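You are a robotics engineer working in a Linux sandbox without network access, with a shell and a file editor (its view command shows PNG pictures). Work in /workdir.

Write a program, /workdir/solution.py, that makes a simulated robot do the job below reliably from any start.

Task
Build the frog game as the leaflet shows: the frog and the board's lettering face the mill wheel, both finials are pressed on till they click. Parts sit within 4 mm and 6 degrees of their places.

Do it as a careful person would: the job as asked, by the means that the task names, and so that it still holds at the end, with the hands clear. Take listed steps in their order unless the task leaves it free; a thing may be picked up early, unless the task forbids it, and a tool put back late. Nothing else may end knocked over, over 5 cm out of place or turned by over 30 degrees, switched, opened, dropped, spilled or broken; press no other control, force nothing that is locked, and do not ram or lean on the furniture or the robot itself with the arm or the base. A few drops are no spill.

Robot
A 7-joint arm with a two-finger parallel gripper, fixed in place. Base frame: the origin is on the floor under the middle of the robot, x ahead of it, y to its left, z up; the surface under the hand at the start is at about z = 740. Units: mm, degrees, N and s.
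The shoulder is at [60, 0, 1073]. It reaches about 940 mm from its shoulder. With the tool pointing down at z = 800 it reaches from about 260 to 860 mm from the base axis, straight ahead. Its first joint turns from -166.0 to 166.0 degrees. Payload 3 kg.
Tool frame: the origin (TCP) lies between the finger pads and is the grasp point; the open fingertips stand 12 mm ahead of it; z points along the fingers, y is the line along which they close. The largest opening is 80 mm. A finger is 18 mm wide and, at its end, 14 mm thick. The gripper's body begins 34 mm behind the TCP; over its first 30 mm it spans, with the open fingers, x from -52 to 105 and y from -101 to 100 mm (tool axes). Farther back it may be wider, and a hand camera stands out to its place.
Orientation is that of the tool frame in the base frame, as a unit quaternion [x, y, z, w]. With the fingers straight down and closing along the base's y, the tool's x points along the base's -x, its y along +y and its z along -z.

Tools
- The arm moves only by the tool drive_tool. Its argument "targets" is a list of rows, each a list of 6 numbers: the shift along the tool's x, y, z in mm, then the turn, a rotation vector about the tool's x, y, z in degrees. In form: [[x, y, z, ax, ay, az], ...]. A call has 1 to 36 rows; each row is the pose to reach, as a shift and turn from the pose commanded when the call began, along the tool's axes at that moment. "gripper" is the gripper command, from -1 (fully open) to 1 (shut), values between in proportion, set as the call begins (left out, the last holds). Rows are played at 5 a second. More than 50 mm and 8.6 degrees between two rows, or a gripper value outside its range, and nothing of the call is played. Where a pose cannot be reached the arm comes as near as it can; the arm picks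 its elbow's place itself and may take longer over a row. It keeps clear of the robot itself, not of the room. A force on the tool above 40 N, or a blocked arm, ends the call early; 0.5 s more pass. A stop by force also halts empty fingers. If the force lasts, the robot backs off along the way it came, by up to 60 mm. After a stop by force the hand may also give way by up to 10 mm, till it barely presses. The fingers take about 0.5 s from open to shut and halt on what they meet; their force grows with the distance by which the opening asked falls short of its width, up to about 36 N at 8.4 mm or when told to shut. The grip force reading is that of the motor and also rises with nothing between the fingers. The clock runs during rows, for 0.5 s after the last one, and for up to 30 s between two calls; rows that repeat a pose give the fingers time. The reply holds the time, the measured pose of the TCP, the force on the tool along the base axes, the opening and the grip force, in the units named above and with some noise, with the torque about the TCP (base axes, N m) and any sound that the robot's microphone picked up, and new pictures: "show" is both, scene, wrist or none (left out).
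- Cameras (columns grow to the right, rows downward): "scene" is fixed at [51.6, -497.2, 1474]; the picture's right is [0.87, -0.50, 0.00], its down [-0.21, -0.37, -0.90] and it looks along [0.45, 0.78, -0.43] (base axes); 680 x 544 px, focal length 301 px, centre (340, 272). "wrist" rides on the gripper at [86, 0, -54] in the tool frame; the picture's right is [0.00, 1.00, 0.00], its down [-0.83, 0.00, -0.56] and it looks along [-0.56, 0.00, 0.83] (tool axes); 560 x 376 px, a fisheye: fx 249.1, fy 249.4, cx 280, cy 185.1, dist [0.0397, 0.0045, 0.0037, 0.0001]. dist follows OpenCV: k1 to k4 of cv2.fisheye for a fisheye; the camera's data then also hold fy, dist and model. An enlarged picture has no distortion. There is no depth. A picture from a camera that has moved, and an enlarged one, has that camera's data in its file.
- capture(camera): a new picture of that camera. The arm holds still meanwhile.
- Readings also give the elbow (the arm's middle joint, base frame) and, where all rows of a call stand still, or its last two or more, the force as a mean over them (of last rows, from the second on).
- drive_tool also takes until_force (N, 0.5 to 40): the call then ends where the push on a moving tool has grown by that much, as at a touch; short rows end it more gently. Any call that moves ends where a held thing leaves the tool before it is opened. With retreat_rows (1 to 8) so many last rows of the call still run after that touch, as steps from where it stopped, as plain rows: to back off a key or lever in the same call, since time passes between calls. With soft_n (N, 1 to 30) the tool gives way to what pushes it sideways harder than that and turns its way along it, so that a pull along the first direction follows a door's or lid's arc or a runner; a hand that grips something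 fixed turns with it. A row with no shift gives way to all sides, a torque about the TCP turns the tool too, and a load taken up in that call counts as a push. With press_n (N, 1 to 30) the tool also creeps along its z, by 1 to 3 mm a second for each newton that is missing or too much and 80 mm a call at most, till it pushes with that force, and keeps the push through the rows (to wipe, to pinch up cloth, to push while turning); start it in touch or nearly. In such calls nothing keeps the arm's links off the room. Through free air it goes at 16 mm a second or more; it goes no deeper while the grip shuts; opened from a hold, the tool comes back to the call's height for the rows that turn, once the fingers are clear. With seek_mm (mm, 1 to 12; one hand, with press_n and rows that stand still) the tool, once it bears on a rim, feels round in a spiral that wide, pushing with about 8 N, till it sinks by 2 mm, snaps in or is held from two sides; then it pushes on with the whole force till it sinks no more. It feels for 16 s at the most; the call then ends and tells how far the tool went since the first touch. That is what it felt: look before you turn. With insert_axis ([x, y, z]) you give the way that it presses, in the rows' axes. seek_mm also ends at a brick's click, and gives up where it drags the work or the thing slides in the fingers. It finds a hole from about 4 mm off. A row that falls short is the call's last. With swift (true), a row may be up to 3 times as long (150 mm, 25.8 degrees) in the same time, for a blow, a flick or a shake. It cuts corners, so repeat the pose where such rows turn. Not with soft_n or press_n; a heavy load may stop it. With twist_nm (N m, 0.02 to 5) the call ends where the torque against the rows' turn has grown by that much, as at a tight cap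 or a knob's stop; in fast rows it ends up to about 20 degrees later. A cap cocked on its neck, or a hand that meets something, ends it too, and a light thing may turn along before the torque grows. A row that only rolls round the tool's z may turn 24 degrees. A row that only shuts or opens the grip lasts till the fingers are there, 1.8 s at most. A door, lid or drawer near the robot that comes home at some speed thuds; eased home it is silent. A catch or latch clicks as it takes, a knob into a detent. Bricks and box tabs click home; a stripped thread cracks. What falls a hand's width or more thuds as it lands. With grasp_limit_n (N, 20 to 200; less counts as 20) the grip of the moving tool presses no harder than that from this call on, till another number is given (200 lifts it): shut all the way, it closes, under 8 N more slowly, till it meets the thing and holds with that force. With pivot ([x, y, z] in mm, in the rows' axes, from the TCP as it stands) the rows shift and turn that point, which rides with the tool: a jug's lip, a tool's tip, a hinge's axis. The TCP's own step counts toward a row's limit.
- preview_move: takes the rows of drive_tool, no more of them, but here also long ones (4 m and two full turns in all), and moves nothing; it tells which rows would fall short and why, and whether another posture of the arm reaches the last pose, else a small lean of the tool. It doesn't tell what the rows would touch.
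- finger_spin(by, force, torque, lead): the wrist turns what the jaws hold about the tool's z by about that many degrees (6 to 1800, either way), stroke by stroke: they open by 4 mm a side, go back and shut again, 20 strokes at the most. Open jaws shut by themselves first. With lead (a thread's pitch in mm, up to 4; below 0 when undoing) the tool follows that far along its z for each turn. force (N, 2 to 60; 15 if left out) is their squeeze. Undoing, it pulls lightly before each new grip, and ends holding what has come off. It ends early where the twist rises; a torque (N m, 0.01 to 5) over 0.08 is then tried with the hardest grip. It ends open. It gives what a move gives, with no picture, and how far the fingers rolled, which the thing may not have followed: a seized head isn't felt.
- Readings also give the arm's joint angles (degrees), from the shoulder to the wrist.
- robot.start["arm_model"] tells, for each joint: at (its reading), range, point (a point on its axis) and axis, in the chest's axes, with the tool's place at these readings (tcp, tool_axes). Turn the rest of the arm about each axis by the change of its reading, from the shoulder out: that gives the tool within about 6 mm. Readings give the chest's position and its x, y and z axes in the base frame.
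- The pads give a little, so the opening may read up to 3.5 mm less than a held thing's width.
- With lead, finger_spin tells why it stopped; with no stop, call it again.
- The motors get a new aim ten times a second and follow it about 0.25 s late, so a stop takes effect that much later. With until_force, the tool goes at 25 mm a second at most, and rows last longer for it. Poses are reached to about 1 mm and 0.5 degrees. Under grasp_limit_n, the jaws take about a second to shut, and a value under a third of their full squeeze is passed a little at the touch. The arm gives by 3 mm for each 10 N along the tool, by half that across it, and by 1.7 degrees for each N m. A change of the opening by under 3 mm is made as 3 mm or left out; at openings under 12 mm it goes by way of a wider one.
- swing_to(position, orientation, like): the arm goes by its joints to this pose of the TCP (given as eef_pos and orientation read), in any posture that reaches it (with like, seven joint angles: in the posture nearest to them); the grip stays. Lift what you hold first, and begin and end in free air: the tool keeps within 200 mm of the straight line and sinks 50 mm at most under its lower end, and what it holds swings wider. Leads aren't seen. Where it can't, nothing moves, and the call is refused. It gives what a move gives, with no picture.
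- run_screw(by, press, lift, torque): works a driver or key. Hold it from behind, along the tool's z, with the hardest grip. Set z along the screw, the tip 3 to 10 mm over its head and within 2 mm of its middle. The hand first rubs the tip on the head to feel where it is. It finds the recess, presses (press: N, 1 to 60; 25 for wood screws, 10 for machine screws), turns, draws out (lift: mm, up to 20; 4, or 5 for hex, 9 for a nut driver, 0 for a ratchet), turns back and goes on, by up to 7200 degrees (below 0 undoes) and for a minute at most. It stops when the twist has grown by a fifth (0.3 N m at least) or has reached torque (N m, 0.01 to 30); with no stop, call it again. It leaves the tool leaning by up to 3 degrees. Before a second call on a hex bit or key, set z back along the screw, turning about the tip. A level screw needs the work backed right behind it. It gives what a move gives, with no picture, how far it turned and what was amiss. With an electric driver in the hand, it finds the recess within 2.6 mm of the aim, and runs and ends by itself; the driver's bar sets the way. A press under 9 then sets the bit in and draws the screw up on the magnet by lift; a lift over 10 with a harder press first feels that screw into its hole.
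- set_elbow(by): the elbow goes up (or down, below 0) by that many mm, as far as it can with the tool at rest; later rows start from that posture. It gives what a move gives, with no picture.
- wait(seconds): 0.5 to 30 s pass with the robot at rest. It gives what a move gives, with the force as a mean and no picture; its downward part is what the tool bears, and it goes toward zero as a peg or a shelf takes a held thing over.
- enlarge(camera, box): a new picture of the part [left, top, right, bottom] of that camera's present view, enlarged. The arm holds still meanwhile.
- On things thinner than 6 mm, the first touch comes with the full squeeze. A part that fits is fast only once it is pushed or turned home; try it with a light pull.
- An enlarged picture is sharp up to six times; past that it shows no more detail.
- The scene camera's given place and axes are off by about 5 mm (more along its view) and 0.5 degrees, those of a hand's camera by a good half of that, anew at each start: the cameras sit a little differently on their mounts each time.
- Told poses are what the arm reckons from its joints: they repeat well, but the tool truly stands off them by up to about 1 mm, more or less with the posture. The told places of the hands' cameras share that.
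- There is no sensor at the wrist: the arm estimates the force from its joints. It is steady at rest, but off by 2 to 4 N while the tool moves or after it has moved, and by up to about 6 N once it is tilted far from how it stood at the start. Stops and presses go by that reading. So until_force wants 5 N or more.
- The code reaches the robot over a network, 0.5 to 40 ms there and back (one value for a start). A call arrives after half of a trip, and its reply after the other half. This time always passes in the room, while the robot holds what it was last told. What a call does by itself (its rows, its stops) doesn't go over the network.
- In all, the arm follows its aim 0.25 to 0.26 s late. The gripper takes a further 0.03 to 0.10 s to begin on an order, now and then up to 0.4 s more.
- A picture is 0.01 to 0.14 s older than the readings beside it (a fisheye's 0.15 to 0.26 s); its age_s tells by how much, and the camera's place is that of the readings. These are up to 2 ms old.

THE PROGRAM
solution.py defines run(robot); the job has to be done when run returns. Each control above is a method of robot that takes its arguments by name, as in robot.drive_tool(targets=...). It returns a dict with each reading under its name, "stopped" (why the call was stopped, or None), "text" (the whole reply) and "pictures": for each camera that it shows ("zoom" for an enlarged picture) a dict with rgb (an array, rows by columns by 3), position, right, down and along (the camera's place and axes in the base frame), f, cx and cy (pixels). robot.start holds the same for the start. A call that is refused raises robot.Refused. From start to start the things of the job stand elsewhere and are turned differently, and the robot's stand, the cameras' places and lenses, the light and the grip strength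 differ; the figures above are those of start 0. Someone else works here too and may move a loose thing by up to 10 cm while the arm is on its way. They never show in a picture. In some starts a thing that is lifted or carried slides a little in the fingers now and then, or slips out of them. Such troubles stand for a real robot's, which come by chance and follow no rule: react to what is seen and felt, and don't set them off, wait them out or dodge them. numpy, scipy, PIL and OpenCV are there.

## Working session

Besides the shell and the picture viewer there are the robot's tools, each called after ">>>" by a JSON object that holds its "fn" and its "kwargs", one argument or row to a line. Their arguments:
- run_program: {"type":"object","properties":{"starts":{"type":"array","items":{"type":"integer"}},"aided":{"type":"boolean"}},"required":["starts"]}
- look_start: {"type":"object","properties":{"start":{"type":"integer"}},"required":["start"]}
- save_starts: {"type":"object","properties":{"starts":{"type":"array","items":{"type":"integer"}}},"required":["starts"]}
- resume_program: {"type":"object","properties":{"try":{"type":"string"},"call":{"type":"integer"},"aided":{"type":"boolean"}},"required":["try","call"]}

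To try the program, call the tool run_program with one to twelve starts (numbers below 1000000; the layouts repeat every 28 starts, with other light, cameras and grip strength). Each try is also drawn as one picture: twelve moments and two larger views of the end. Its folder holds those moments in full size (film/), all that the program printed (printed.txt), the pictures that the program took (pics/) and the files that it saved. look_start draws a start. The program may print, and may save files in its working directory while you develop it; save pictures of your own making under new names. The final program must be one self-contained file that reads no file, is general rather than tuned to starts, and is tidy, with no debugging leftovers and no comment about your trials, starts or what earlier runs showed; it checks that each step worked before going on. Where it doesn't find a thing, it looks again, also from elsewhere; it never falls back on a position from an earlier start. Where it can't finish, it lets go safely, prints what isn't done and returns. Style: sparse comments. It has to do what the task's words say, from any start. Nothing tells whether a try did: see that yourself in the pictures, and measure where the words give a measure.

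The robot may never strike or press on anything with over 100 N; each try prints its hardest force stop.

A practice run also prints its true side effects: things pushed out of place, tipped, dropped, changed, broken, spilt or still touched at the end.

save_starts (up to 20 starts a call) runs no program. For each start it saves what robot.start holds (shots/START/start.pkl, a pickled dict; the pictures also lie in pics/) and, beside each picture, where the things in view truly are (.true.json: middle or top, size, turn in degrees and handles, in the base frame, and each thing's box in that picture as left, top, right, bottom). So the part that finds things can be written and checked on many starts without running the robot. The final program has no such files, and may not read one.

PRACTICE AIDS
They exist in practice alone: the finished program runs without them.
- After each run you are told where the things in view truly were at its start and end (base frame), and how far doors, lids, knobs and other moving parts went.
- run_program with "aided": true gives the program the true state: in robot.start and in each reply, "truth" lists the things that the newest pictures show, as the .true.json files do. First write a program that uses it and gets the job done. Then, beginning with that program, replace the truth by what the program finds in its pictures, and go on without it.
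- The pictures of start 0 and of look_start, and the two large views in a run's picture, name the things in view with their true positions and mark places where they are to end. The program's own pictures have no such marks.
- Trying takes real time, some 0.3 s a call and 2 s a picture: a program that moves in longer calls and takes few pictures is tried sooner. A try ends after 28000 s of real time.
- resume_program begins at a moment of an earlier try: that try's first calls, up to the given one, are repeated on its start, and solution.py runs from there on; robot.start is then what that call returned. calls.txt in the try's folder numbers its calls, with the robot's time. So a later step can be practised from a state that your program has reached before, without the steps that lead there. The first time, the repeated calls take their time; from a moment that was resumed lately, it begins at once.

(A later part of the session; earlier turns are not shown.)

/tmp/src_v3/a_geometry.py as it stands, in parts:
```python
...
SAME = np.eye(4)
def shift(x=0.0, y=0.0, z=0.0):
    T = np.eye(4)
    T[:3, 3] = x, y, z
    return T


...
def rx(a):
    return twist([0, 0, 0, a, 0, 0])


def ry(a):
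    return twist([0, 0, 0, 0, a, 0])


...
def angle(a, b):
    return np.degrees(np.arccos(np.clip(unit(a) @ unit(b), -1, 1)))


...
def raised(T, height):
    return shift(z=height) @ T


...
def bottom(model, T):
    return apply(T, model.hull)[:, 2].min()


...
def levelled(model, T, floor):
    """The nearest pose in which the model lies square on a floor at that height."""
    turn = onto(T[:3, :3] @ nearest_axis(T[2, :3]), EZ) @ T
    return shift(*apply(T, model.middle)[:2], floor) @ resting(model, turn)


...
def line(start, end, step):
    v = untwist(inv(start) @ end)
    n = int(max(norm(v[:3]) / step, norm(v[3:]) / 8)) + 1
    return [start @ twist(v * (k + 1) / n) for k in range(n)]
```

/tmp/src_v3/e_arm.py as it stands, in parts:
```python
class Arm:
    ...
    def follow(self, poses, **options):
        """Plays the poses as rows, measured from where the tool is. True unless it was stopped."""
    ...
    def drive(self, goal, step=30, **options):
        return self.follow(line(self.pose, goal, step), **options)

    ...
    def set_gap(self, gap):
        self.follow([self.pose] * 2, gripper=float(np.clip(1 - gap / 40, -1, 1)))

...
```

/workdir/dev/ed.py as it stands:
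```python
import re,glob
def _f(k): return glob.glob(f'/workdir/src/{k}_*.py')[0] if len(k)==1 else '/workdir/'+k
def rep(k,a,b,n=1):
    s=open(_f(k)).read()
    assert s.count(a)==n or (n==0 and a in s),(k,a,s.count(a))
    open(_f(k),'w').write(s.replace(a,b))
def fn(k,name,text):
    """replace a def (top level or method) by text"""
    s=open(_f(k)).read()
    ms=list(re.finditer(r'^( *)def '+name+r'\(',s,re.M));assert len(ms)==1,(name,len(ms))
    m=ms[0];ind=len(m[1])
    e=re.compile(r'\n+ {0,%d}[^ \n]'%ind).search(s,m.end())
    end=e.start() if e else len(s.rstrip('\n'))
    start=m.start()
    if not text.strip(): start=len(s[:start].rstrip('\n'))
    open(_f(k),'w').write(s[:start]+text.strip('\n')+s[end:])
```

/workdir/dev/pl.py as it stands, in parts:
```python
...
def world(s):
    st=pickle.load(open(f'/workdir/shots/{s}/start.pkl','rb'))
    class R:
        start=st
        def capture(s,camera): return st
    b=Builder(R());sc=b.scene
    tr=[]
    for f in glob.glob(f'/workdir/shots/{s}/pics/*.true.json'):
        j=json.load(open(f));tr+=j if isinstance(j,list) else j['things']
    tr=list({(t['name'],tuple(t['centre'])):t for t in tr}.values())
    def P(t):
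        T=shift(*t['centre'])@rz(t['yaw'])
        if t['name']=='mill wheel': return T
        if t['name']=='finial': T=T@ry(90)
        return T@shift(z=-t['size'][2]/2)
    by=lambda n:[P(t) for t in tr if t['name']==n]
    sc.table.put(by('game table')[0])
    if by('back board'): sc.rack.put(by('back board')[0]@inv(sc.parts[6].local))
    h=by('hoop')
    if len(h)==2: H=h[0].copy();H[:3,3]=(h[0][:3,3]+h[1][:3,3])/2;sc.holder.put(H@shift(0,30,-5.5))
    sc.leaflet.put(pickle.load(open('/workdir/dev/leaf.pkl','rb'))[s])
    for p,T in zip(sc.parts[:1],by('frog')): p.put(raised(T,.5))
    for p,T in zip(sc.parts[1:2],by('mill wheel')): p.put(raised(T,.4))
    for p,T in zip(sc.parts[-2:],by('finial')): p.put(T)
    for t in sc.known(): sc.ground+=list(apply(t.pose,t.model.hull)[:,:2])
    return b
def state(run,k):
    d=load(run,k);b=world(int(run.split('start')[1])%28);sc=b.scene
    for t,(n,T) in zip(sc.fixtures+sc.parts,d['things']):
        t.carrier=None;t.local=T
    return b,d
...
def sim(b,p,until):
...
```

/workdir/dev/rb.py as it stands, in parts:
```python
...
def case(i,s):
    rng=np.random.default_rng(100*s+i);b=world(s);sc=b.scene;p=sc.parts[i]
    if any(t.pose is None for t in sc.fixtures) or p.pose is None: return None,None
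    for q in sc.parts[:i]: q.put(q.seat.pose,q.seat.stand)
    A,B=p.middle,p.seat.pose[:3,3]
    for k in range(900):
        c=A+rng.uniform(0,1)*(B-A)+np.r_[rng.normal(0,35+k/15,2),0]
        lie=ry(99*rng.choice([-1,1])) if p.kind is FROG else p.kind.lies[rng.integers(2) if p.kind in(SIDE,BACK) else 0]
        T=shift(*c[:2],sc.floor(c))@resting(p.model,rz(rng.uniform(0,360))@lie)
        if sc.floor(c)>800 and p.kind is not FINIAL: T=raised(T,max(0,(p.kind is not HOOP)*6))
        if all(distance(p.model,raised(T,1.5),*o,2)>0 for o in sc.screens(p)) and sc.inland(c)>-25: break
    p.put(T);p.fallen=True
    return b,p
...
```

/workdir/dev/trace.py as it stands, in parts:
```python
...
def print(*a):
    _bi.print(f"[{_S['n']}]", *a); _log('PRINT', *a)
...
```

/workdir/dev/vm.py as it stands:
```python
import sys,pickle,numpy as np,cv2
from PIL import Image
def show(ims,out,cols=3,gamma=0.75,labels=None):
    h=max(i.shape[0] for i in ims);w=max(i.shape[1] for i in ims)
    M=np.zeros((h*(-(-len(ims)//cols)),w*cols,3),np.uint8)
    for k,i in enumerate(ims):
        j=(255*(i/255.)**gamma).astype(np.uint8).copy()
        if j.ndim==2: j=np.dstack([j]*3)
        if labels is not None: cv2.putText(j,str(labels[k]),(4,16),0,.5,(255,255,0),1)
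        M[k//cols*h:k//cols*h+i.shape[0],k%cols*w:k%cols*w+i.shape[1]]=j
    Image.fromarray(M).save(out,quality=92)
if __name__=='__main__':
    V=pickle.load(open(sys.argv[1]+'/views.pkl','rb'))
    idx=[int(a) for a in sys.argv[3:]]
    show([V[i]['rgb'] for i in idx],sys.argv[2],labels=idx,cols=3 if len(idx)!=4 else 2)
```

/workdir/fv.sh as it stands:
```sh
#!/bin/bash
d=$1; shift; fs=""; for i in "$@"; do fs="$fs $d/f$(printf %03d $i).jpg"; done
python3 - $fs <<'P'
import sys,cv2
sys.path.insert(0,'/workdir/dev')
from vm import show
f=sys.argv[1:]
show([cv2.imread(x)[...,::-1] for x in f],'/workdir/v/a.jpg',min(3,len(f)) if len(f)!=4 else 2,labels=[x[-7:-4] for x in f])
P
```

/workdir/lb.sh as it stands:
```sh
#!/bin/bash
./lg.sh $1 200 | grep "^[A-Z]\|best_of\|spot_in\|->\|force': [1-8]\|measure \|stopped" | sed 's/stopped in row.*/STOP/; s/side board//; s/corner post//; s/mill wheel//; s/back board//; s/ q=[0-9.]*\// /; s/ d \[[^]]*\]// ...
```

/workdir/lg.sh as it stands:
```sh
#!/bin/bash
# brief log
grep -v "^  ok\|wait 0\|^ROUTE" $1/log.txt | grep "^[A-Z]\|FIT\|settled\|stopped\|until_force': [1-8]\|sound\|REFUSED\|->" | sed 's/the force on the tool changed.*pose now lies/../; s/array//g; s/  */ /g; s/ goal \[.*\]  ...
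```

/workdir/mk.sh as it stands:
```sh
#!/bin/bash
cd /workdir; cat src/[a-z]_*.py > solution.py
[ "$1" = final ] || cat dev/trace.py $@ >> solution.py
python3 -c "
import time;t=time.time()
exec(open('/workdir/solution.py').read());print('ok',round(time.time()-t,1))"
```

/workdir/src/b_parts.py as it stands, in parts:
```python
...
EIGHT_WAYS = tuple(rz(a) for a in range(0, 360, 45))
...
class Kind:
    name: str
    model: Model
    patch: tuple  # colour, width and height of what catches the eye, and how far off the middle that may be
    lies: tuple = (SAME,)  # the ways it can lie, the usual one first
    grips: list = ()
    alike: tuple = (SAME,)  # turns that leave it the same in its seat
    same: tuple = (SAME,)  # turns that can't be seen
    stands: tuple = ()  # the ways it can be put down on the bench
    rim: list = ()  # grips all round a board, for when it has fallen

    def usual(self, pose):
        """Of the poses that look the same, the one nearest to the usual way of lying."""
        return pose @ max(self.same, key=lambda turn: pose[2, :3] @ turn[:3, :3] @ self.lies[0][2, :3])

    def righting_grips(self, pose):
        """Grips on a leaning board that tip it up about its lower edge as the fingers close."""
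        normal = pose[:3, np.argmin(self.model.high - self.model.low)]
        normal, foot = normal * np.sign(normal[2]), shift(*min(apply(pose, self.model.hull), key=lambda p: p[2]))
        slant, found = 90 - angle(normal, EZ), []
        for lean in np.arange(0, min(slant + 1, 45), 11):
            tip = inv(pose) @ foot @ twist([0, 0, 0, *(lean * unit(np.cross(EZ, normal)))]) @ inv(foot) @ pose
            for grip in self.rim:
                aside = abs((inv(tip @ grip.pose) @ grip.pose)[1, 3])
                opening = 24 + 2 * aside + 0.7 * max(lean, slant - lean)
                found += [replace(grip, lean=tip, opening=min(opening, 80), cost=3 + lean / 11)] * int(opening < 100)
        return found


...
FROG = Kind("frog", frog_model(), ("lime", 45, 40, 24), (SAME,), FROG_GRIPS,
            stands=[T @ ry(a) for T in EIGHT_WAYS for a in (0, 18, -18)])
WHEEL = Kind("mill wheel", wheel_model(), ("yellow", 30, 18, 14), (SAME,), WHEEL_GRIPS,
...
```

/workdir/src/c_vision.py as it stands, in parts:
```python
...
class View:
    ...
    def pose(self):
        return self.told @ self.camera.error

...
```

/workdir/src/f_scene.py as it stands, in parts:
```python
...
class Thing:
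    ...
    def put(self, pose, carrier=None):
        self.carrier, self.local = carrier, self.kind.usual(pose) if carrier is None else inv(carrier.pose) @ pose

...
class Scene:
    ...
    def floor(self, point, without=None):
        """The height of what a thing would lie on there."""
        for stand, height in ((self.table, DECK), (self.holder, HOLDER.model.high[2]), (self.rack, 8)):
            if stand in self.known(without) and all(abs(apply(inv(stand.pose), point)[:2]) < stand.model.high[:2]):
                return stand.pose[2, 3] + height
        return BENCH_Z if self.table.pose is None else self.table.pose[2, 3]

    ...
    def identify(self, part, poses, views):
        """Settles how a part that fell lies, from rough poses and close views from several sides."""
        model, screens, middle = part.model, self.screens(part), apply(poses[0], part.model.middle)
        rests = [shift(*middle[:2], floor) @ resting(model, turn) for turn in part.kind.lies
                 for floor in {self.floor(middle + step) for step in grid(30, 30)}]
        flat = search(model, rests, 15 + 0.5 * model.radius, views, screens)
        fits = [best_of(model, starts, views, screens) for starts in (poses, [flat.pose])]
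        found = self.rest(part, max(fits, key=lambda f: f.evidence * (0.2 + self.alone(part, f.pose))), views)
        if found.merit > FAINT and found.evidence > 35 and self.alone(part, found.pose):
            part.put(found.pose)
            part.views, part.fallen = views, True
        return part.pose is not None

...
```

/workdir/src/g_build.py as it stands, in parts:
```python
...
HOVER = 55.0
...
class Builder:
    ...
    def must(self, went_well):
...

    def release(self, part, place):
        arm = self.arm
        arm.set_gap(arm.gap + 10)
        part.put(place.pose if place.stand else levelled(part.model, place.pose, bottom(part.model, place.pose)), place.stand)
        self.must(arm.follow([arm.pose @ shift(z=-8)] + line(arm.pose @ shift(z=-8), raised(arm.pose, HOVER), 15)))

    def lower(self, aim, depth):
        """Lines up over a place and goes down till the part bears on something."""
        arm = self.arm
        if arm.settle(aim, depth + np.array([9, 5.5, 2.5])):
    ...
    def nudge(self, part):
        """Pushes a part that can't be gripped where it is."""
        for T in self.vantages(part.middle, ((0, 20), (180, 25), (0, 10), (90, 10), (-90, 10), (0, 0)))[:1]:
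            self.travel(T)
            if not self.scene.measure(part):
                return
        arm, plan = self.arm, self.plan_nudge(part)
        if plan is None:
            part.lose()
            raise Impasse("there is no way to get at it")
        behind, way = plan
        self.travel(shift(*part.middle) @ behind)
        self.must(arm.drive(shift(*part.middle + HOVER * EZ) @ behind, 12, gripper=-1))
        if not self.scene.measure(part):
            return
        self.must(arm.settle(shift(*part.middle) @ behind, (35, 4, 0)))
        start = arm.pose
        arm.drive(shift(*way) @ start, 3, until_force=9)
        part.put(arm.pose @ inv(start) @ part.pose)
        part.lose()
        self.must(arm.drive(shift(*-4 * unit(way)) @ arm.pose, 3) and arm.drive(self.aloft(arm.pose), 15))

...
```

```bash
cd /workdir && ./lb.sh runs/029_start67 170 | head -40; echo; ./lb.sh runs/029_start69 170 | head -120
```

```text
BUILD SURVEY LOOK_BY_COLOUR game table
CAL [-1.2 -0.9 -2.41 -0.11 -0.05 -0.12] [389.84 488.7 739.79] 1.3396872628737881
LOOK_BY_COLOUR board rack
LOOK_BY_COLOUR post holder
LOOK_BY_COLOUR LOOK_BY_COLOUR LOOK_BY_COLOUR LOOK_BY_COLOUR LOOK_BY_COLOUR  -> 0.7 [ 0., -0., 45.] [-0., -0., -1.] 53.5, 'game table', ([363., 460., 810.])) 0.2s
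PICK  FIT16 measure frog 0.51 n=255 [600. 222. 777.] -132/0 tr [-0.4 0.9 -0.1] -133/0
 -> 0.0 [-0.1, 0.7, 44.5] [ 0. , -0.01, -1. ] 0.0, 'game table', ([363., 460., 810.])) 0.0s
LODGE FORCED frog 35 64
PRINT frog: it slipped out of the fingers
LOOK_FOR_NEWS  FIT43 best_of frog 0.40 n=618 [525. 278. 757.] -143/119 d tr [0.1 0.2 0. ] -143/119
 FIT44 best_of frog 0.11 n=838 [534. 263. 784.] -85/34 d tr [ -9.1 14.7 -26.7] -143/119
 -> None 13.9s
NUDGE  FIT46 measure frog 0.41 n=825 [525. 278. 757.] -143/119 tr [ 0.1 0.4 -0.1] -143/119
 FIT48 measure frog 0.51 n=206 [525. 277. 757.] -143/119 tr [ 0. 0.6 -0.1] -143/119
 FIT49 measure frog 0.40 n=798 [525. 278. 757.] -143/119 tr [0.1 0.3 0.2] -143/119
 FIT51 measure frog 0.41 n=177 [525. 277. 757.] -143/119 tr [-0.1 0.5 0.2] -143/119
LOOK_FOR_NEWS  FIT78 best_of frog 0.40 n=605 [530. 284. 756.] -148/119 d tr [-0.1 0.6 1. ] -148/119
 FIT79 best_of frog 0.10 n=702 [524. 258. 768.] 111/12 d tr [ 5.9 26.7 -11.4] -148/119
NUDGE  FIT81 measure frog 0.40 n=806 [530. 284. 756.] -148/119 tr [-0.2 0.7 0.9] -148/119
 FIT83 measure frog 0.46 n=204 [530. 284. 756.] -148/118 tr [-0.1 0.8 0.9] -148/119
 FIT84 measure frog 0.39 n=808 [530. 284. 756.] -148/119 tr [-0.1 0.8 1. ] -148/119
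 FIT86 measure frog 0.40 n=206 [530. 284. 756.] -148/119 tr [-0.2 1.1 1. ] -148/119
LOOK_FOR_NEWS  FIT113 best_of frog 0.40 n=617 [533. 289. 757.] -152/119 d tr [ 0. 0.5 -0.3] -152/119
 FIT114 best_of frog 0.11 n=805 [523. 277. 767.] 96/36 d tr [ 9.8 11.9 -9.7] -152/119
NUDGE  FIT116 measure frog 0.42 n=828 [533. 288. 757.] -152/119 tr [-0. 0.7 -0.5] -152/119
 FIT118 measure frog 0.46 n=213 [533. 288. 758.] -152/119 tr [ 0. 0.8 -0.5] -152/119
 FIT119 measure frog 0.38 n=777 [533. 288. 757.] -152/119 tr [0.1 0.7 0.5] -152/119
 FIT121 measure frog 0.39 n=166 [533. 288. 757.] -152/119 tr [-0. 0.9 0.4] -152/119
LOOK_FOR_NEWS  FIT149 best_of frog 0.39 n=637 [563. 298. 757.] -165/119 d tr [-0.3 0.4 0.5] -165/119
 FIT150 best_of frog 0.12 n=756 [576. 293. 757.] -76/5 d tr [-12.5 4.7 -0.1] -165/119
NUDGE  FIT152 measure frog 0.39 n=850 [563. 297. 757.] -165/119 tr [-0.2 0.5 0.4] -165/119
 FIT154 measure frog 0.45 n=214 [563. 298. 757.] -165/119 tr [0. 0.5 0.4] -165/119
 FIT155 measure frog 0.36 n=807 [563. 297. 756.] -165/119 tr [-0.3 0.7 0.8] -165/119
 FIT157 measure frog 0.38 n=172 [564. 296. 756.] -165/119 tr [-1.1 2.1 0.8] -165/119
LOOK_FOR_NEWS  FIT182 best_of frog 0.43 n=634 [615. 246. 757.] -158/119 d tr [0.3 0.3 0.4] -158/119
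 FIT183 best_of frog 0.12 n=776 [618. 235. 778.] 6/8 d tr [ -2.5 10.5 -20.8] -158/119
NUDGE  FIT185 measure frog 0.41 n=848 [615. 246. 757.] -158/119 tr [0.2 0.5 0.3] -158/119
 FIT187 measure frog 0.45 n=212 [615. 245. 757.] -158/119 tr [0.3 0.7 0.2] -158/119
 FIT188 measure frog 0.39 n=793 [615. 246. 756.] -158/119 tr [0.3 0.3 0.9] -158/119
 FIT190 measure frog 0.41 n=159 [616. 244. 756.] -158/119 tr [-0.5 2.1 0.9] -158/119

BUILD SURVEY LOOK_BY_COLOUR game table
CAL [-2.12 -1.85 -2.19 0.24 0.11 -0.2 ] [394.37 623.18 740.08] 1.0823900006417293
LOOK_BY_COLOUR board rack
LOOK_BY_COLOUR post holder
LOOK_BY_COLOUR LOOK_BY_COLOUR LOOK_BY_COLOUR LOOK_BY_COLOUR LOOK_BY_COLOUR  -> 2.2 [ 0., -0., 45.] [ 0., -0., -1.] 53.5, 'game table', ([424., 649., 810.])) 0.3s
PICK  FIT26 measure frog 0.47 n=256 [489. 415. 777.] 105/0 tr [-1.3 0.8 -0.4] 104/0
 -> 0.0 [ 0.7, 0.4, 45.6] [ 0. , -0.02, -1. ] 0.0, 'game table', ([424., 649., 810.])) 0.0s
LODGE FORCED frog 20 53
PRINT frog: it slipped out of the fingers
LOOK_FOR_NEWS  FIT38 best_of frog 0.38 n=609 [550. 373. 760.] -50/98 d tr [-1.1 0.6 -1.2] -49/99
 FIT39 best_of frog 0.23 n=375 [546. 378. 756.] 131/174 d tr [ 3. -3.6 3. ] -49/99
 -> 18.9 [ 0., 0., 17.] [-0.94, -0. , -0.34] 80.0, None, ([446., 343., 747.])) 22.2s
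PICK  FIT43 measure frog 0.38 n=857 [550. 374. 760.] -53/98 tr [-1.3 0.4 -0.6] -49/99
 FIT45 measure frog 0.43 n=261 [551. 373. 760.] -52/98 tr [-2. 0.7 -0.7] -49/99
 -> 14.0 [-0.5, 0. , 16.9] [-0.95, -0.02, -0.32] 0.0, None, ([446., 343., 747.])) 0.0s
LODGE  #128 212s {7} [439.7, 344.2, 763.7] F [-1.5, -2.5, -5.1] g 61.9 STOP
 #129 213s {'gripper': -0.8} [439.7, 344.3, 763.9] F [-1.6, -1.3, -1.8] g 71.8 STOP
 -> 0.7 [ 0., 0., 45.] [ 0., 0., -1.] 53.5, 'game table', ([424., 649., 810.])) 0.3s
PICK  FIT49 measure frog 0.18 n=235 [438. 342. 777.] -3/0 tr [-0.5 0.5 -0.4] 2/0
 -> 0.0 [-0.4, -0.3, 44.8] [ 0. , -0.01, -1. ] 0.0, 'game table', ([424., 649., 810.])) 0.0s
LODGE  #159 246s {7} [423.2, 648.5, 857.8] F [0.1, 1.2, -4.7] g 39.7 STOP
INSPECT  -> 0.9 [ 0. , 0. , 16.5] [ 0., 0., -1.] 42.0, 'game table', ([354., 587., 832.])) 0.3s
PICK  FIT56 measure  0.61 n=146 [529. 263. 754.] 33/0 tr [-1. 1.4 -0.5] 33/0
 -> 0.4 [-0.9, 0.8, 16.1] [ 0.01, -0.01, -1. ] 0.0, 'game table', ([354., 587., 832.])) 0.0s
LODGE  #192 282s {7} [353.1, 585.5, 848.7] F [-0.7, 1.0, 1.0] g 27.5 STOP
INSPECT  -> 0.5 [ 0.7, -0. , 66.4] [-0.17, 0. , -0.98] 21.5, 'game table', ([408., 527., 790.])) 0.2s
PICK  FIT64 measure hoop 0.61 n=107 [649. 441. 779.] -47/0 tr [-0.8 1.1 -0.4] -47/0
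 -> 0.0 [ 0.2, 0.6, 66.4] [-0.17, -0.02, -0.99] 0.0, 'game table', ([408., 527., 790.])) 0.0s
LODGE FORCED hoop 9 25
PRINT hoop: it slipped out of the fingers
LOOK_FOR_NEWS  FIT75 best_of hoop 0.37 n=648 [732. 431. 759.] -90/75 d tr [-0.6 0.7 0.1] -90/76
 FIT76 best_of hoop 0.37 n=648 [732. 431. 759.] -90/75 d tr [-0.6 0.7 0.1] -90/76
 -> 19.4 [23.2, 11.5, 31.3] [-0. , -0.82, -0.57] 21.5, None, ([455., 323., 740.])) 8.4s
PICK  FIT78 measure hoop 0.36 n=858 [732. 431. 759.] -90/75 tr [-0.6 0.8 0.3] -90/76
 FIT80 measure hoop 0.38 n=212 [732. 431. 759.] -90/75 tr [-0.6 1.3 0.3] -90/76
 #262 391s {6} [736.8, 404.7, 761.6] F [0.3, 1.4, 1.6] g 21.8 STOP
SLID from 0.40 n=162 False
 -> 10.0 [24.1, 12.5, 30.9] [-0.02, -0.81, -0.59] 0.0, None, ([455., 323., 740.])) 0.0s
LODGE  #279 410s {7} [430.3, 311.4, 771.6] F [0.3, -0.1, 1.4] g 6.7 STOP
 -> 0.3 [ 0. , 0. , 66.5] [ 0., 0., -1.] 21.5, 'game table', ([408., 527., 790.])) 0.1s
PICK  -> 19.1 [ 0. , 12.6, 36. ] [-0. , -0.94, -0.34] 71.5, None, ([495., 296., 744.])) 12.0s
PICK  FIT90 measure hoop 0.49 n=217 [439. 347. 744.] -180/90 tr [-1.3 1. 0.1] -180/90
 #299 449s {6} [439.7, 349.8, 754.7] F [-0.2, -0.3, 1.5] g 72.0 STOP
 -> 13.0 [ 0.2, 11.8, 36.1] [ 0.02, -0.94, -0.34] 0.0, None, ([495., 296., 744.])) 0.0s
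LODGE  #317 468s {7} [494.8, 261.4, 756.1] F [-0.1, 1.4, 2.0] g 58.8 STOP
 -> 7.4 [ 0. , 12.9, 37.3] [-0. , -0.63, -0.78] 71.5, 'post holder', ([649., 441., 746.])) 7.7s
PICK  FIT96 measure hoop 0.48 n=210 [496. 263. 744.] -0/90 tr [-0.9 1. 0.3] 0/90
 #331 494s {6} [496.2, 258.9, 754.9] F [0.5, 1.8, 2.6] g 71.8 STOP
 -> 1.8 [ 0.1, 11.3, 37.5] [-0. , -0.64, -0.77] 0.0, 'post holder', ([649., 441., 746.])) 0.0s
LODGE  #338 502s {} [549.6, 324.1, 830.7] F [-1.3, 0.1, 0.7] g 0.0 STOP
PRINT hoop: it slipped out of the fingers
LOOK_FOR_NEWS  FIT107 best_of hoop 0.42 n=635 [570. 280. 743.] 50/92 d tr [-1.2 0.8 0.7] 50/90
 FIT108 best_of hoop 0.42 n=635 [570. 280. 743.] -130/92 d tr [-1.2 0.8 0.7] 50/90
 -> 18.7 [ 0. , -13.3, 36.7] [ 0. , 0.82, -0.57] 71.5, None, ([495., 296., 744.])) 14.7s
PICK  FIT111 measure hoop 0.44 n=843 [570. 280. 743.] 50/92 tr [-1.3 0.8 0.6] 50/90
 FIT113 measure hoop 0.48 n=210 [571. 280. 744.] 50/90 tr [-1.6 0.9 0.3] 50/90
 #383 587s {6} [567.8, 282.2, 755.7] F [-1.7, -0.3, 1.3] g 72.0 STOP
 -> 13.0 [ -0. , -12. , 36.7] [ 0. , 0.82, -0.57] 0.0, None, ([495., 296., 744.])) 0.0s
LODGE  #400 609s {7} [495.8, 260.0, 756.4] F [1.7, 0.4, 2.6] g 59.0 STOP
 -> 7.4 [ 0. , -12.9, 37.3] [ 0. , 0.63, -0.78] 71.5, 'post holder', ([649., 441., 746.])) 9.0s
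PICK  FIT118 measure hoop 0.46 n=210 [496. 263. 744.] 180/90 tr [-1. 0.4 0.3] 180/90
 #413 634s {6} [495.9, 258.8, 754.8] F [0.3, -0.5, 3.0] g 72.0 STOP
 -> 1.7 [ -0.3, -12.3, 37.1] [-0. , 0.63, -0.77] 0.0, 'post holder', ([649., 441., 746.])) 0.0s
LODGE  #420 642s {} [507.9, 272.8, 824.4] F [-0.3, -0.1, 0.3] g 0.0 STOP
PRINT hoop: it slipped out of the fingers
LOOK_FOR_NEWS  FIT129 best_of hoop 0.36 n=636 [498. 268. 743.] 179/89 d tr [-1. -0.6 0.8] 179/90
 FIT130 best_of hoop 0.36 n=635 [498. 268. 743.] -1/89 d tr [-1. -0.6 0.9] 179/90
 -> 7.5 [ -0. , -12.9, 37.3] [ 0. , 0.63, -0.78] 71.5, 'post holder', ([649., 441., 746.])) 9.5s
PICK  FIT133 measure hoop 0.34 n=845 [498. 267. 743.] 179/88 tr [-1.1 -0.4 0.7] 179/90
 FIT135 measure hoop 0.44 n=210 [498. 267. 743.] 179/90 tr [-1.4 0. 0.7] 179/90
 #465 724s {6} [499.0, 262.5, 754.9] F [-0.1, -0.8, 2.0] g 72.0 STOP
 -> 1.6 [ -0.2, -12.2, 37.5] [ 0. , 0.63, -0.78] 0.0, 'post holder', ([649., 441., 746.])) 0.0s
LODGE  #484 747s {7} [640.5, 433.7, 784.3] F [-1.5, 1.1, 2.1] g 59.2 STOP
 -> 0.5 [ 0.7, 0. , 66.4] [-0.17, -0. , -0.98] 21.5, 'game table', ([408., 527., 790.])) 0.2s
PICK  FIT144 measure hoop 0.60 n=107 [648. 441. 779.] -46/0 tr [-1.4 1.5 -0.4] -46/0
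 -> 0.0 [ 0.2, 0.4, 67.1] [-0.17, -0.01, -0.99] 0.0, 'game table', ([408., 527., 790.])) 0.0s
LODGE  #518 788s {7} [407.5, 528.5, 855.9] F [0.0, 1.4, 0.6] g 7.3 STOP
INSPECT  -> 2.6 [ 0. , -1.9, 66. ] [ 0. , 0.47, -0.88] 27.1, 'game table', ([302., 648., 790.])) 0.3s
PICK  FIT151 measure hoop 0.50 n=147 [589. 507. 779.] -47/0 tr [-1.9 1.4 -0.4] -47/0
 -> 0.9 [ 0. , -2.4, 66. ] [ 0. , 0.47, -0.88] 0.0, 'game table', ([302., 648., 790.])) 0.0s
LODGE FORCED hoop 6 18
PRINT hoop: it slipped out of the fingers
LOOK_FOR_NEWS  FIT165 best_of hoop 0.35 n=636 [648. 419. 765.] 10/91 d tr [-0.9 0.7 0.8] 10/90
 FIT166 best_of hoop 0.35 n=634 [648. 419. 765.] -170/91 d tr [-1. 0.7 0.7] 10/90
 -> 21.4 [ -8.1, -13.3, 59.7] [0.55, 0.82, 0.15] 22.5, None, ([431., 347., 744.])) 16.9s
PICK  FIT169 measure hoop 0.34 n=807 [648. 419. 765.] 10/91 tr [-1.2 0.8 0.8] 10/90
 FIT171 measure hoop 0.37 n=173 [649. 419. 766.] 10/90 tr [-1.7 1.2 0.5] 10/90
 #590 902s {6} [636.1, 443.7, 777.7] F [-0.3, 1.1, 0.4] g 22.9 STOP
 -> 12.6 [ -8.7, -12.5, 60.5] [0.56, 0.82, 0.14] 0.0, None, ([431., 347., 744.])) 0.0s
LODGE  #597 913s {} [479.5, 311.6, 809.3] F [-1.5, -1.1, -0.7] g 0.0 STOP
PRINT hoop: it slipped out of the fingers
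LOOK_FOR_NEWS  FIT183 best_of hoop 0.42 n=635 [448. 335. 743.] -137/91 d tr [-0.2 -0.1 1.2] -137/90
 FIT184 best_of hoop 0.42 n=635 [448. 335. 743.] 43/90 d tr [-0.2 -0.1 1.1] -137/90
 -> 7.4 [ -0. , -12.9, 37.3] [ 0. , 0.63, -0.78] 71.5, 'post holder', ([650., 441., 746.])) 9.4s
PICK  FIT186 measure hoop 0.41 n=842 [448. 335. 743.] -137/89 tr [-0.3 0. 0.8] -137/90
 FIT188 measure hoop 0.42 n=210 [449. 335. 743.] -137/90 tr [-0.6 0.1 0.7] -137/90
 #642 995s {6} [451.8, 331.7, 754.8] F [-0.9, -0.3, 1.7] g 71.8 STOP
 -> 1.5 [ -0.6, -11.8, 37.4] [ 0. , 0.63, -0.78] 0.0, 'post holder', ([650., 441., 746.])) 0.1s
LODGE SLID from 0.35 n=200 False
SHOW  #674 1037s {7} [641.7, 433.9, 783.6] F [0.0, 1.3, 1.3] g 59.0 STOP
 -> 0.5 [ 0.7, 0. , 66.4] [-0.17, 0. , -0.98] 21.5, 'game table', ([302., 648., 790.])) 0.2s
PICK  FIT199 measure hoop 0.58 n=120 [650. 442. 779.] -47/0 tr [-1.1 0.3 0.1] -47/0
 -> 0.0 [ 0.4, 0.1, 66.5] [-0.17, 0. , -0.99] 0.0, 'game table', ([302., 648., 790.])) 0.0s
LODGE  #706 1073s {7} [302.2, 648.0, 877.0] F [0.0, 0.3, 0.7] g 7.3 STOP
SHOW SLID from 0.31 n=193 False
 #724 1094s {7} [301.3, 648.5, 857.0] F [-0.3, -0.7, 1.4] g 7.3 STOP
 #735 1105s {7} [302.6, 647.5, 856.9] F [-0.3, -1.1, 0.6] g 7.3 STOP
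INSPECT  -> 0.8 [-0., -0., 97.] [-0.41, 0. , -0.91] 36.0, 'game table', ([377., 783., 791.])) 0.2s
PICK  FIT210 measure  0.46 n=108 [623. 552. 809.] -47/0 tr [-1.7 1.4 -0.6] -47/0
SLID from 0.26 n=134 False
 -> 0.0 [ 1. , -0. , 96.9] [-0.38, 0. , -0.93] 0.0, 'game table', ([377., 783., 791.])) 0.0s
LODGE FORCED  16 19
PRINT : it slipped out of the fingers
 FIT212 spot_in_slot  0.07 n=182 [377. 783. 853.] 41/0 tr [ -62.9 113.9 -102.3] -117/90
LOOK_FOR_NEWS  FIT222 best_of  0.54 n=250 [315. 897. 757.] -117/90 d tr [-1.4 0.3 -5.6] -117/90
 FIT223 best_of  0.54 n=250 [315. 897. 757.] -120/90 d tr [-1.4 0.3 -5.6] -117/90
NUDGE  FIT225 measure  0.52 n=502 [315. 896. 755.] -117/90 tr [-0.9 0.7 -3.9] -117/90
 FIT227 measure  0.58 n=252 [315. 896. 755.] -117/90 tr [-0.8 0.6 -3.9] -117/90
PRINT : there is no way to get at it
LOOK_FOR_NEWS  FIT237 best_of  0.55 n=250 [315. 897. 756.] -116/90 d tr [-1.4 0.1 -4.9] -117/90
```

View /workdir/runs/029_start67/film.png

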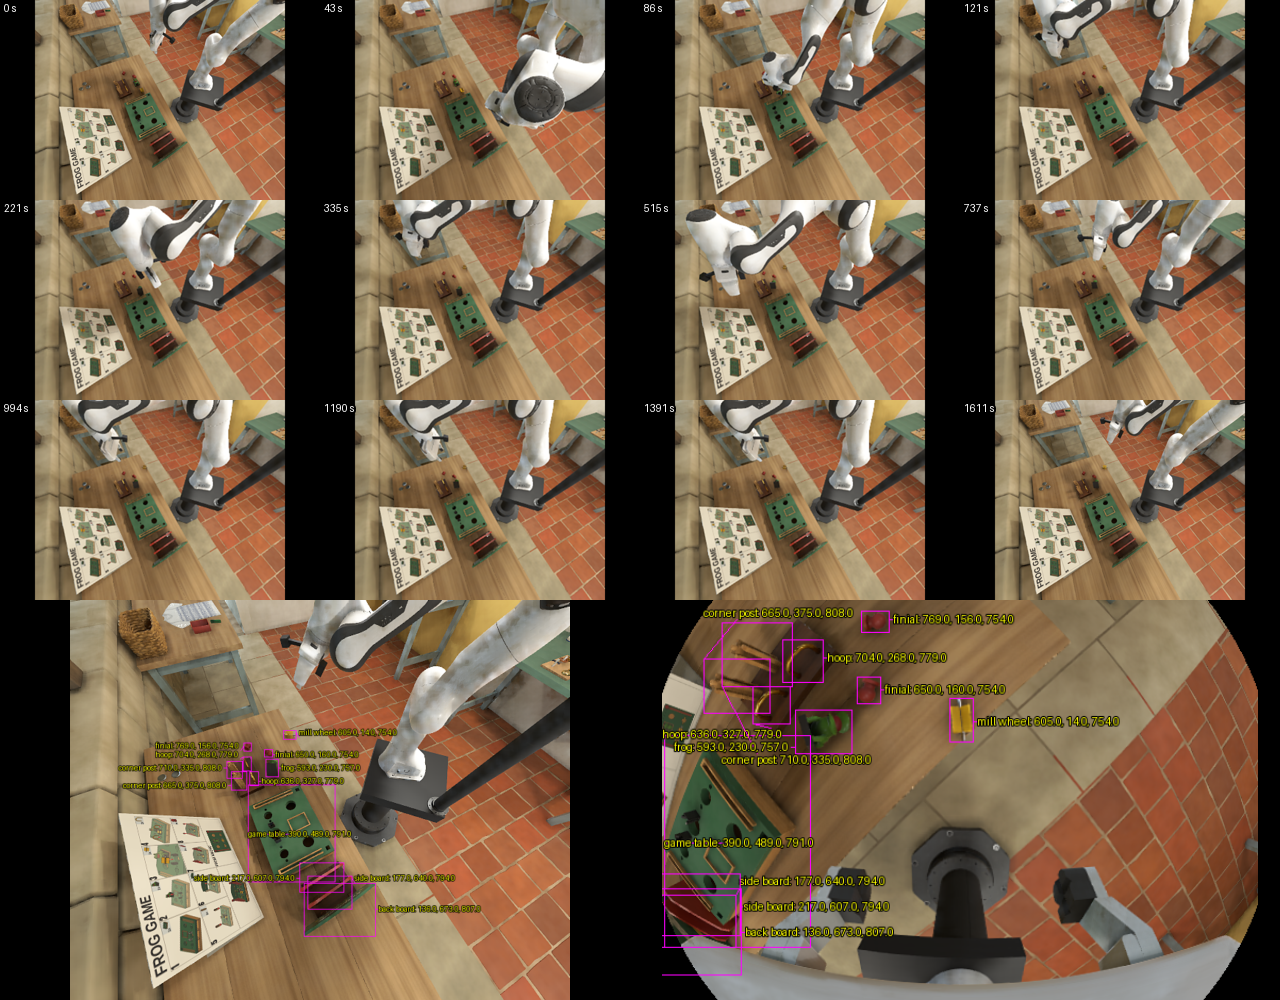

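```bash
cd /workdir && grep -n "stopped\|force" runs/029_start69/log.txt | grep -v "until_force" | head -5 | cut -c1-300; grep -n "40 N\|above" runs/029_start69/log.txt | cut -c1-300 | head; grep -n "finial" runs/029_start69/log.txt | cut -c1-150 | head -30; echo; ./lb.sh runs/029_start67 170 | sed -n '41,200p' | grep -v "measure frog" | head -50
```

```text
238:  #129 213s drive 2 {'gripper': -0.8} [439.7, 344.3, 763.9] F [-1.6, -1.3, -1.8] g 71.8 stopped in row 1: the force on the tool passed its limit at 40 N (the readings are from after the stop); the commanded pose is now the measured one
543:  #338 502s drive 21 {} [549.6, 324.1, 830.7] F [-1.3, 0.1, 0.7] g 0.0 stopped in row 9: the held thing left the tool; the commanded pose is now the measured one sound thud
671:  #420 642s drive 21 {} [507.9, 272.8, 824.4] F [-0.3, -0.1, 0.3] g 0.0 stopped in row 4: the held thing left the tool; the commanded pose is now the measured one
945:  #597 913s drive 20 {} [479.5, 311.6, 809.3] F [-1.5, -1.1, -0.7] g 0.0 stopped in row 20: the held thing left the tool; the commanded pose is now the measured one
238:  #129 213s drive 2 {'gripper': -0.8} [439.7, 344.3, 763.9] F [-1.6, -1.3, -1.8] g 71.8 stopped in row 1: the force on the tool passed its limit at 40 N (the readings are from after the stop); the commanded pose is now the measured one
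43:LOOK_BY_COLOUR finial
44:  FIT21 search finial q=0.87/0.52 n=147 [590. 402. 754.] 56/90 d  tr [-0.7  0.  -0. ] 44/90
45:LOOK_BY_COLOUR finial
46:  FIT22 search finial q=0.75/0.49 n=125 [304. 413. 754.] 146/90 d  tr [ 0.4 -0.2 -0.1] 146/90
54:  ok finial 0.76 178 [1.09 0.92]
55:  ok finial 0.88 169 [0.71 0.03]
63:  ok finial 0.76 153 [1.54 0.3 ]
64:  ok finial 0.75 127 [0.51 0.53]
72:  ok finial 0.68 87 [3.46 1.82]
73:  ok finial 0.75 155 [0.34 2.06]
85:  ok finial 0.74 148 [0.76 0.61]
86:  ok finial 0.74 154 [0.83 1.39]
94:  ok finial 0.73 155 [1.53 1.85]
95:  ok finial 0.54 146 [4.39 9.02]
102:  ok finial 0.55 134 [0.98 0.56]
103:  ok finial 0.00 0 [0. 0.]
113:  ok finial 0.78 177 [0.94 1.85]
114:  ok finial 0.00 0 [0. 0.]
143:  FIT28 refresh finial q=0.00/0.08 n=178 [588. 402. 754.] 55/90 d [-1.5 -0.  -0.  -0.   0.  -1. ] tr [-284.2   11.1   -0. ] 146/90
144:  ok finial 0.85 169 [1.06 0.52]
151:  FIT29 refresh finial q=0.00/0.09 n=151 [587. 402. 754.] 56/90 d [-2.5  0.4 -0.  -0.   0.   0.2] tr [-283.2   10.7   -0. ] 146/90
152:  ok finial 0.75 127 [0.6  0.19]
159:  FIT30 refresh finial q=0.00/0.05 n=148 [589. 403. 754.] 56/90 d [-0.3  0.6 -0.   0.  -0.   0.3] tr [-285.4   10.5   -0. ] 146/90
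160:  ok finial 0.72 155 [0.92 0.34]
170:  FIT31 refresh finial q=0.00/0.09 n=148 [588. 403. 754.] 56/90 d [-1.6  0.9 -0.   0.  -0.   0.1] tr [-284.1   10.1   -0. ] 146/90
171:  FIT32 search finial q=0.24/0.11 n=158 [417. 222. 758.] 164/0 d  tr [-112.8  190.7   -3.9] 146/90
172:  ok finial 0.81 157 [1.65 4.45]
179:  FIT33 refresh finial q=0.00/0.06 n=154 [588. 403. 754.] 56/90 d [-1.6  1.3 -0.  -0.   0.   0.3] tr [-284.1    9.7   -0. ] 146/90
180:  FIT34 search finial q=0.02/0.08 n=176 [413. 233. 754.] -60/90 d  tr [-108.9  180.5   -0.1] 146/90
181:  ok finial 0.54 150 [2.07 5.43]

LOOK_FOR_NEWS  FIT216 best_of frog 0.19 n=764 [602. 240. 756.] 22/39 d tr [ 0.5 -0. 0.6] -158/119
 FIT217 best_of frog 0.11 n=775 [601. 230. 781.] 68/11 d tr [ 1.7 10.4 -24.3] -158/119
 FIT220 best_of frog 0.08 n=822 [598. 250. 791.] -97/49 d tr [ 5.2 -10.2 -34.1] -158/119
 FIT221 best_of frog 0.12 n=812 [609. 235. 767.] 21/17 d tr [ -5.7 4.8 -10.4] -158/119
 FIT224 best_of frog 0.06 n=856 [577. 242. 770.] -116/43 d tr [ 25.9 -2.2 -12.6] -158/119
 FIT225 best_of frog 0.19 n=733 [602. 241. 760.] 22/34 d tr [ 1. -0.8 -2.8] -158/119
LOOK_BY_COLOUR PRINT frog: the frog is nowhere to be seen
LOOK_FOR_NEWS  FIT263 best_of frog 0.40 n=620 [603. 239. 757.] -158/118 d tr [0.2 1.3 0.4] -158/119
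 FIT264 best_of frog 0.11 n=748 [607. 233. 765.] -11/2 d tr [-4.4 6.8 -7.7] -158/119
 -> None 14.4s
LOOK_FOR_NEWS  FIT296 best_of frog 0.45 n=610 [597. 230. 756.] -152/119 d tr [ 0.4 -0.4 1. ] -152/119
 FIT297 best_of frog 0.13 n=790 [601. 222. 760.] 13/18 d tr [-4.4 8.2 -3.4] -152/119
 -> None 13.4s
LOOK_FOR_NEWS  FIT324 best_of frog 0.43 n=607 [585. 222. 756.] -149/119 d tr [-0.4 -0. 0.5] -149/119
 FIT325 best_of frog 0.14 n=740 [594. 209. 765.] -150/4 d tr [-8.7 13.3 -8. ] -149/119
 -> None 13.9s
LOOK_FOR_NEWS  FIT353 best_of frog 0.41 n=610 [592. 228. 756.] -155/119 d tr [-0.5 0.3 0.7] -155/119
 FIT354 best_of frog 0.11 n=796 [598. 218. 772.] -84/20 d tr [ -7.1 10.2 -15.3] -155/119
 -> None 14.6s
LOOK_FOR_NEWS  FIT382 best_of frog 0.44 n=610 [586. 222. 756.] -151/119 d tr [-0.1 0.1 0.5] -151/119
 FIT383 best_of frog 0.12 n=790 [594. 205. 776.] -154/18 d tr [ -8.4 17.3 -18.7] -151/119
 -> None 14.4s
LOOK_FOR_NEWS  FIT415 best_of frog 0.44 n=610 [590. 226. 756.] -154/119 d tr [-0.2 0.2 0.6] -155/119
 FIT416 best_of frog 0.13 n=748 [598. 212. 764.] -143/6 d tr [-7.6 13.7 -6.6] -155/119
 -> None 14.1s
LOOK_FOR_NEWS  FIT446 best_of frog 0.22 n=326 [578. 272. 770.] -160/167 d tr [ 14.9 -42.1 -12.6] -160/119
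 FIT447 best_of frog 0.12 n=804 [597. 222. 760.] 6/18 d tr [-3.9 8.4 -3.2] -160/119
 FIT450 best_of frog 0.08 n=818 [582. 248. 792.] -5/39 d tr [ 11.5 -18.3 -35.3] -160/119
 FIT451 best_of frog 0.10 n=859 [596. 218. 759.] -2/48 d tr [-2.5 12.4 -2.5] -160/119
 FIT454 best_of frog 0.06 n=681 [618. 17. 738.] -40/79 d tr [-25.2 212.5 19.3] -160/119
 FIT455 best_of frog 0.04 n=852 [601. -8. 778.] -84/38 d tr [ -8. 238.1 -21.5] -160/119
LOOK_BY_COLOUR PRINT frog: the frog is nowhere to be seen
LET_GO PRINT Not done: frog, , hoop, hoop, , corner post, , , side board, finial, finial.
PRINT end 1611s real 1652s cpu 621s
```

```bash
cd /workdir && ./fv.sh runs/029_start67 43 182 && cp v/a.jpg v/b.jpg && ./fv.sh runs/029_start69 222 && python3 -c "
import cv2,numpy as np
a,b=cv2.imread('v/a.jpg'),cv2.imread('v/b.jpg');w=1300
cv2.imwrite('v/a.jpg',np.vstack([cv2.resize(i,(w,i.shape[0]*w//i.shape[1])) for i in (b,a)]))"
```

```text
(no output)
```

View /workdir/v/a.jpg

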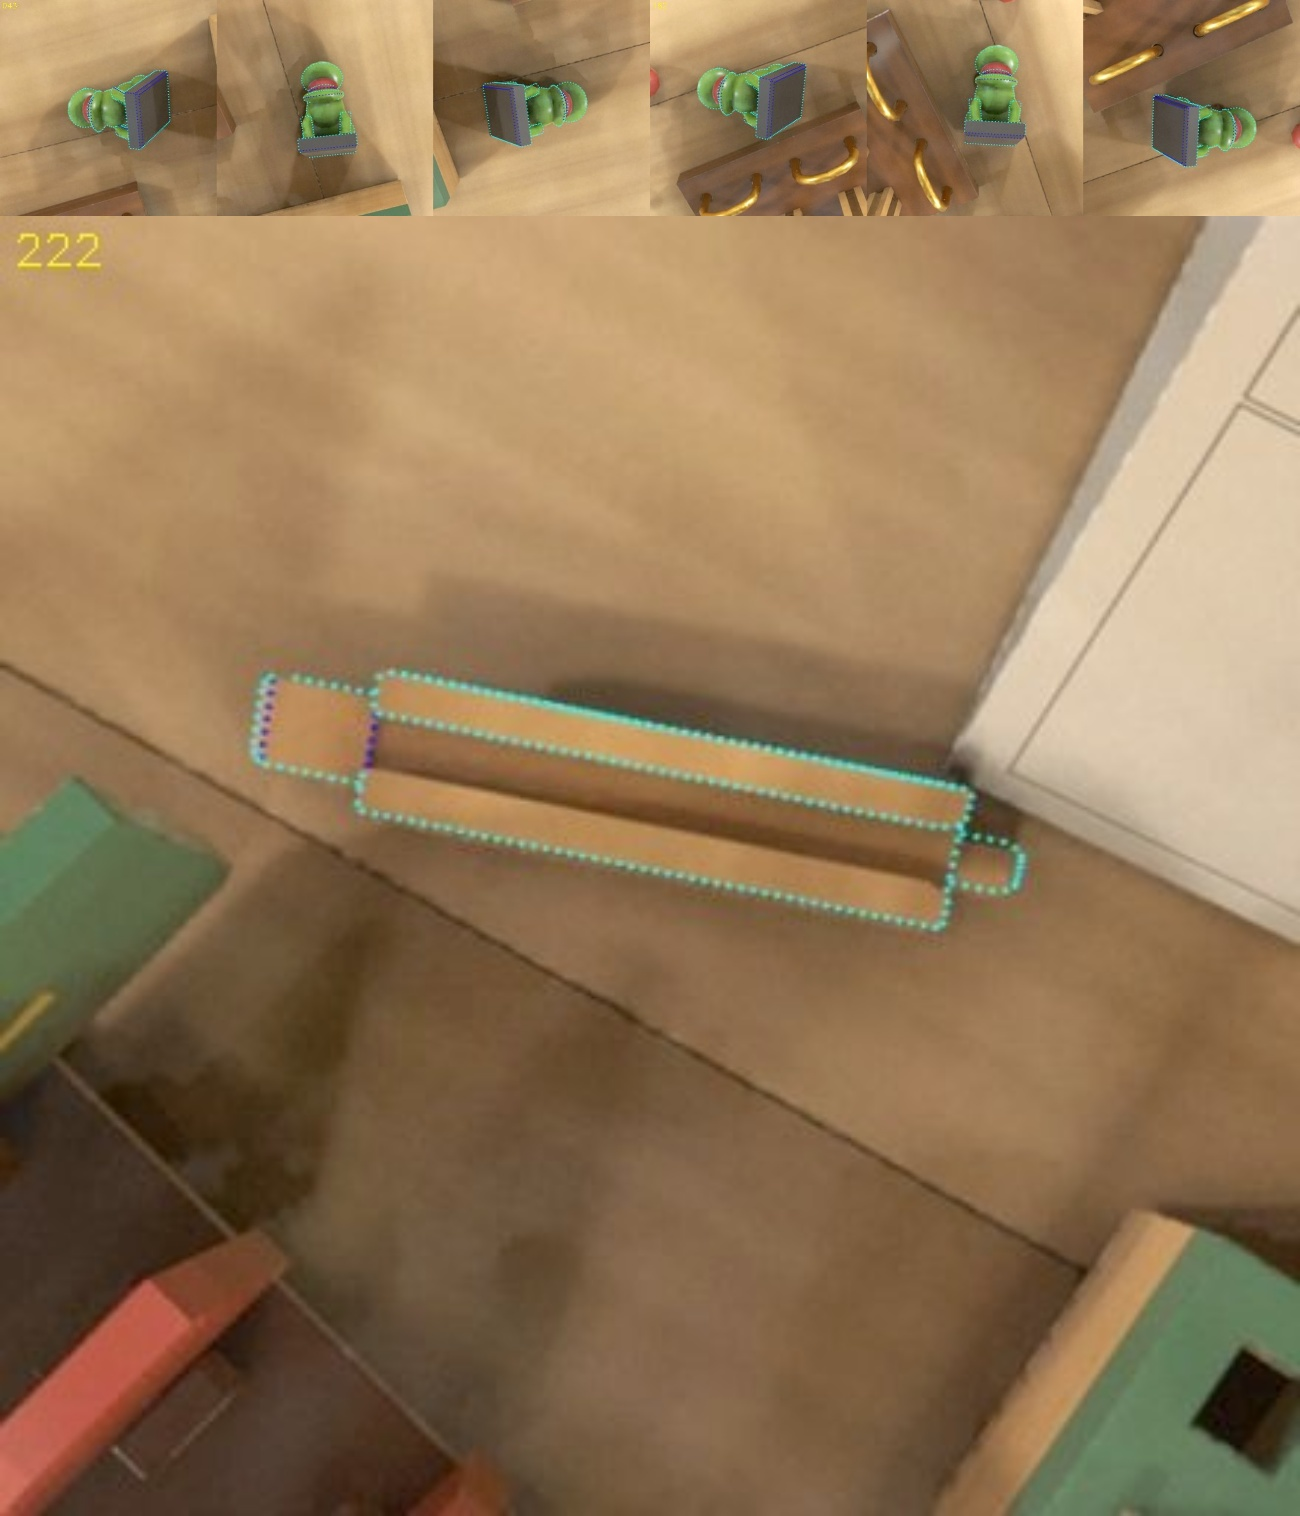

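```bash
cd /workdir && cat > /tmp/e.py <<'EOF'
import sys;sys.path.insert(0,'/workdir/dev')
from ed import *
rep('b','''            stands=[T @ ry(a) for T in EIGHT_WAYS for a in (0, 18, -18)])''','''            stands=[T @ tip for T in EIGHT_WAYS for tip in (SAME, ry(18), ry(-18), rx(28), rx(-28))],
            falls=(ry(99), ry(-99), rx(-119), rx(90)))''')
rep('b','''    rim: list = ()''','''    falls: tuple = ()  # more ways it can lie after a fall
    rim: list = ()''')
rep('f','''for turn in part.kind.lies
                 for floor''','''for turn in part.kind.lies + part.kind.falls
                 for floor''')
fn('g','release','''
    def release(self, part, place):
        """Lets go and backs off; farther from a part that is left to tip onto its base."""
        arm = self.arm
        arm.set_gap(arm.gap + 10)
        part.put(place.pose if place.stand else levelled(part.model, place.pose, bottom(part.model, place.pose)), place.stand)
        back = arm.pose @ shift(z=-8 - angle(part.pose[:3, 2], place.pose[:3, 2]))
        self.must(arm.follow(line(arm.pose, back, 9) + line(back, raised(arm.pose, HOVER), 15)))
''')
rep('g','''arm.drive(shift(*way) @ start, 3, until_force=9)''','''arm.drive(shift(*way) @ start, 3, until_force=16 if part.kind is FROG else 9)''')
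rep('dev/rb.py',"ry(99*rng.choice([-1,1])) if p.kind is FROG","FROG.falls[2+s//4%2] if p.kind is FROG")
rep('dev/rb.py',"        if all(distance","        if p.kind is FROG and sc.floor(c)>745: continue\n        if all(distance")
EOF
python3 /tmp/e.py && ./mk.sh && cd dev && cat > t1.py <<'EOF'
from pl import *
for k in (43,182):
    b,d=state('029_start67',k);p=b.scene.parts[0];p.put(d['pose']);p.fallen=True
    print(p.pose[2,:3].round(2),sim(b,p,lambda:p.seated),flush=True)
EOF
(python3 t1.py > /tmp/o1 &) ; timeout 550 python3 rb.py 0 'range(1,28,4)'; cat /tmp/o1
```

```text
[0] ok 1.0
ok  0 1 r607 z761   fr20:50[w40>B 28] fr1:28 26s
ok  0 5 r600 z771   fr18:0[w40>B 28] fr1:28 30s
BAD 0 9 r578 z761 nohold  fr DRAG75 fr DRAG25 fr DRAG25 fr DRAG25 fr DRAG25 fr DRAG25 204s
ok  0 13 r656 z771   fr13:51[w40>B 0] fr1:0 30s
ok  0 17 r619 z761 nohold  fr DRAG115 fr16:49[w40>B 28] fr1:28 62s
ok  0 21 r425 z771   fr2:35 0s
ok  0 25 r612 z761   fr19:32[w40>B 28] fr1:28 26s
[-0.   -0.88 -0.48]  fr19:29[w40>None 28 23s] fr1:28
[-0.   -0.87 -0.49]  fr DRAG25(32s) fr19:29[w40>None 28 22s] fr1:28
```

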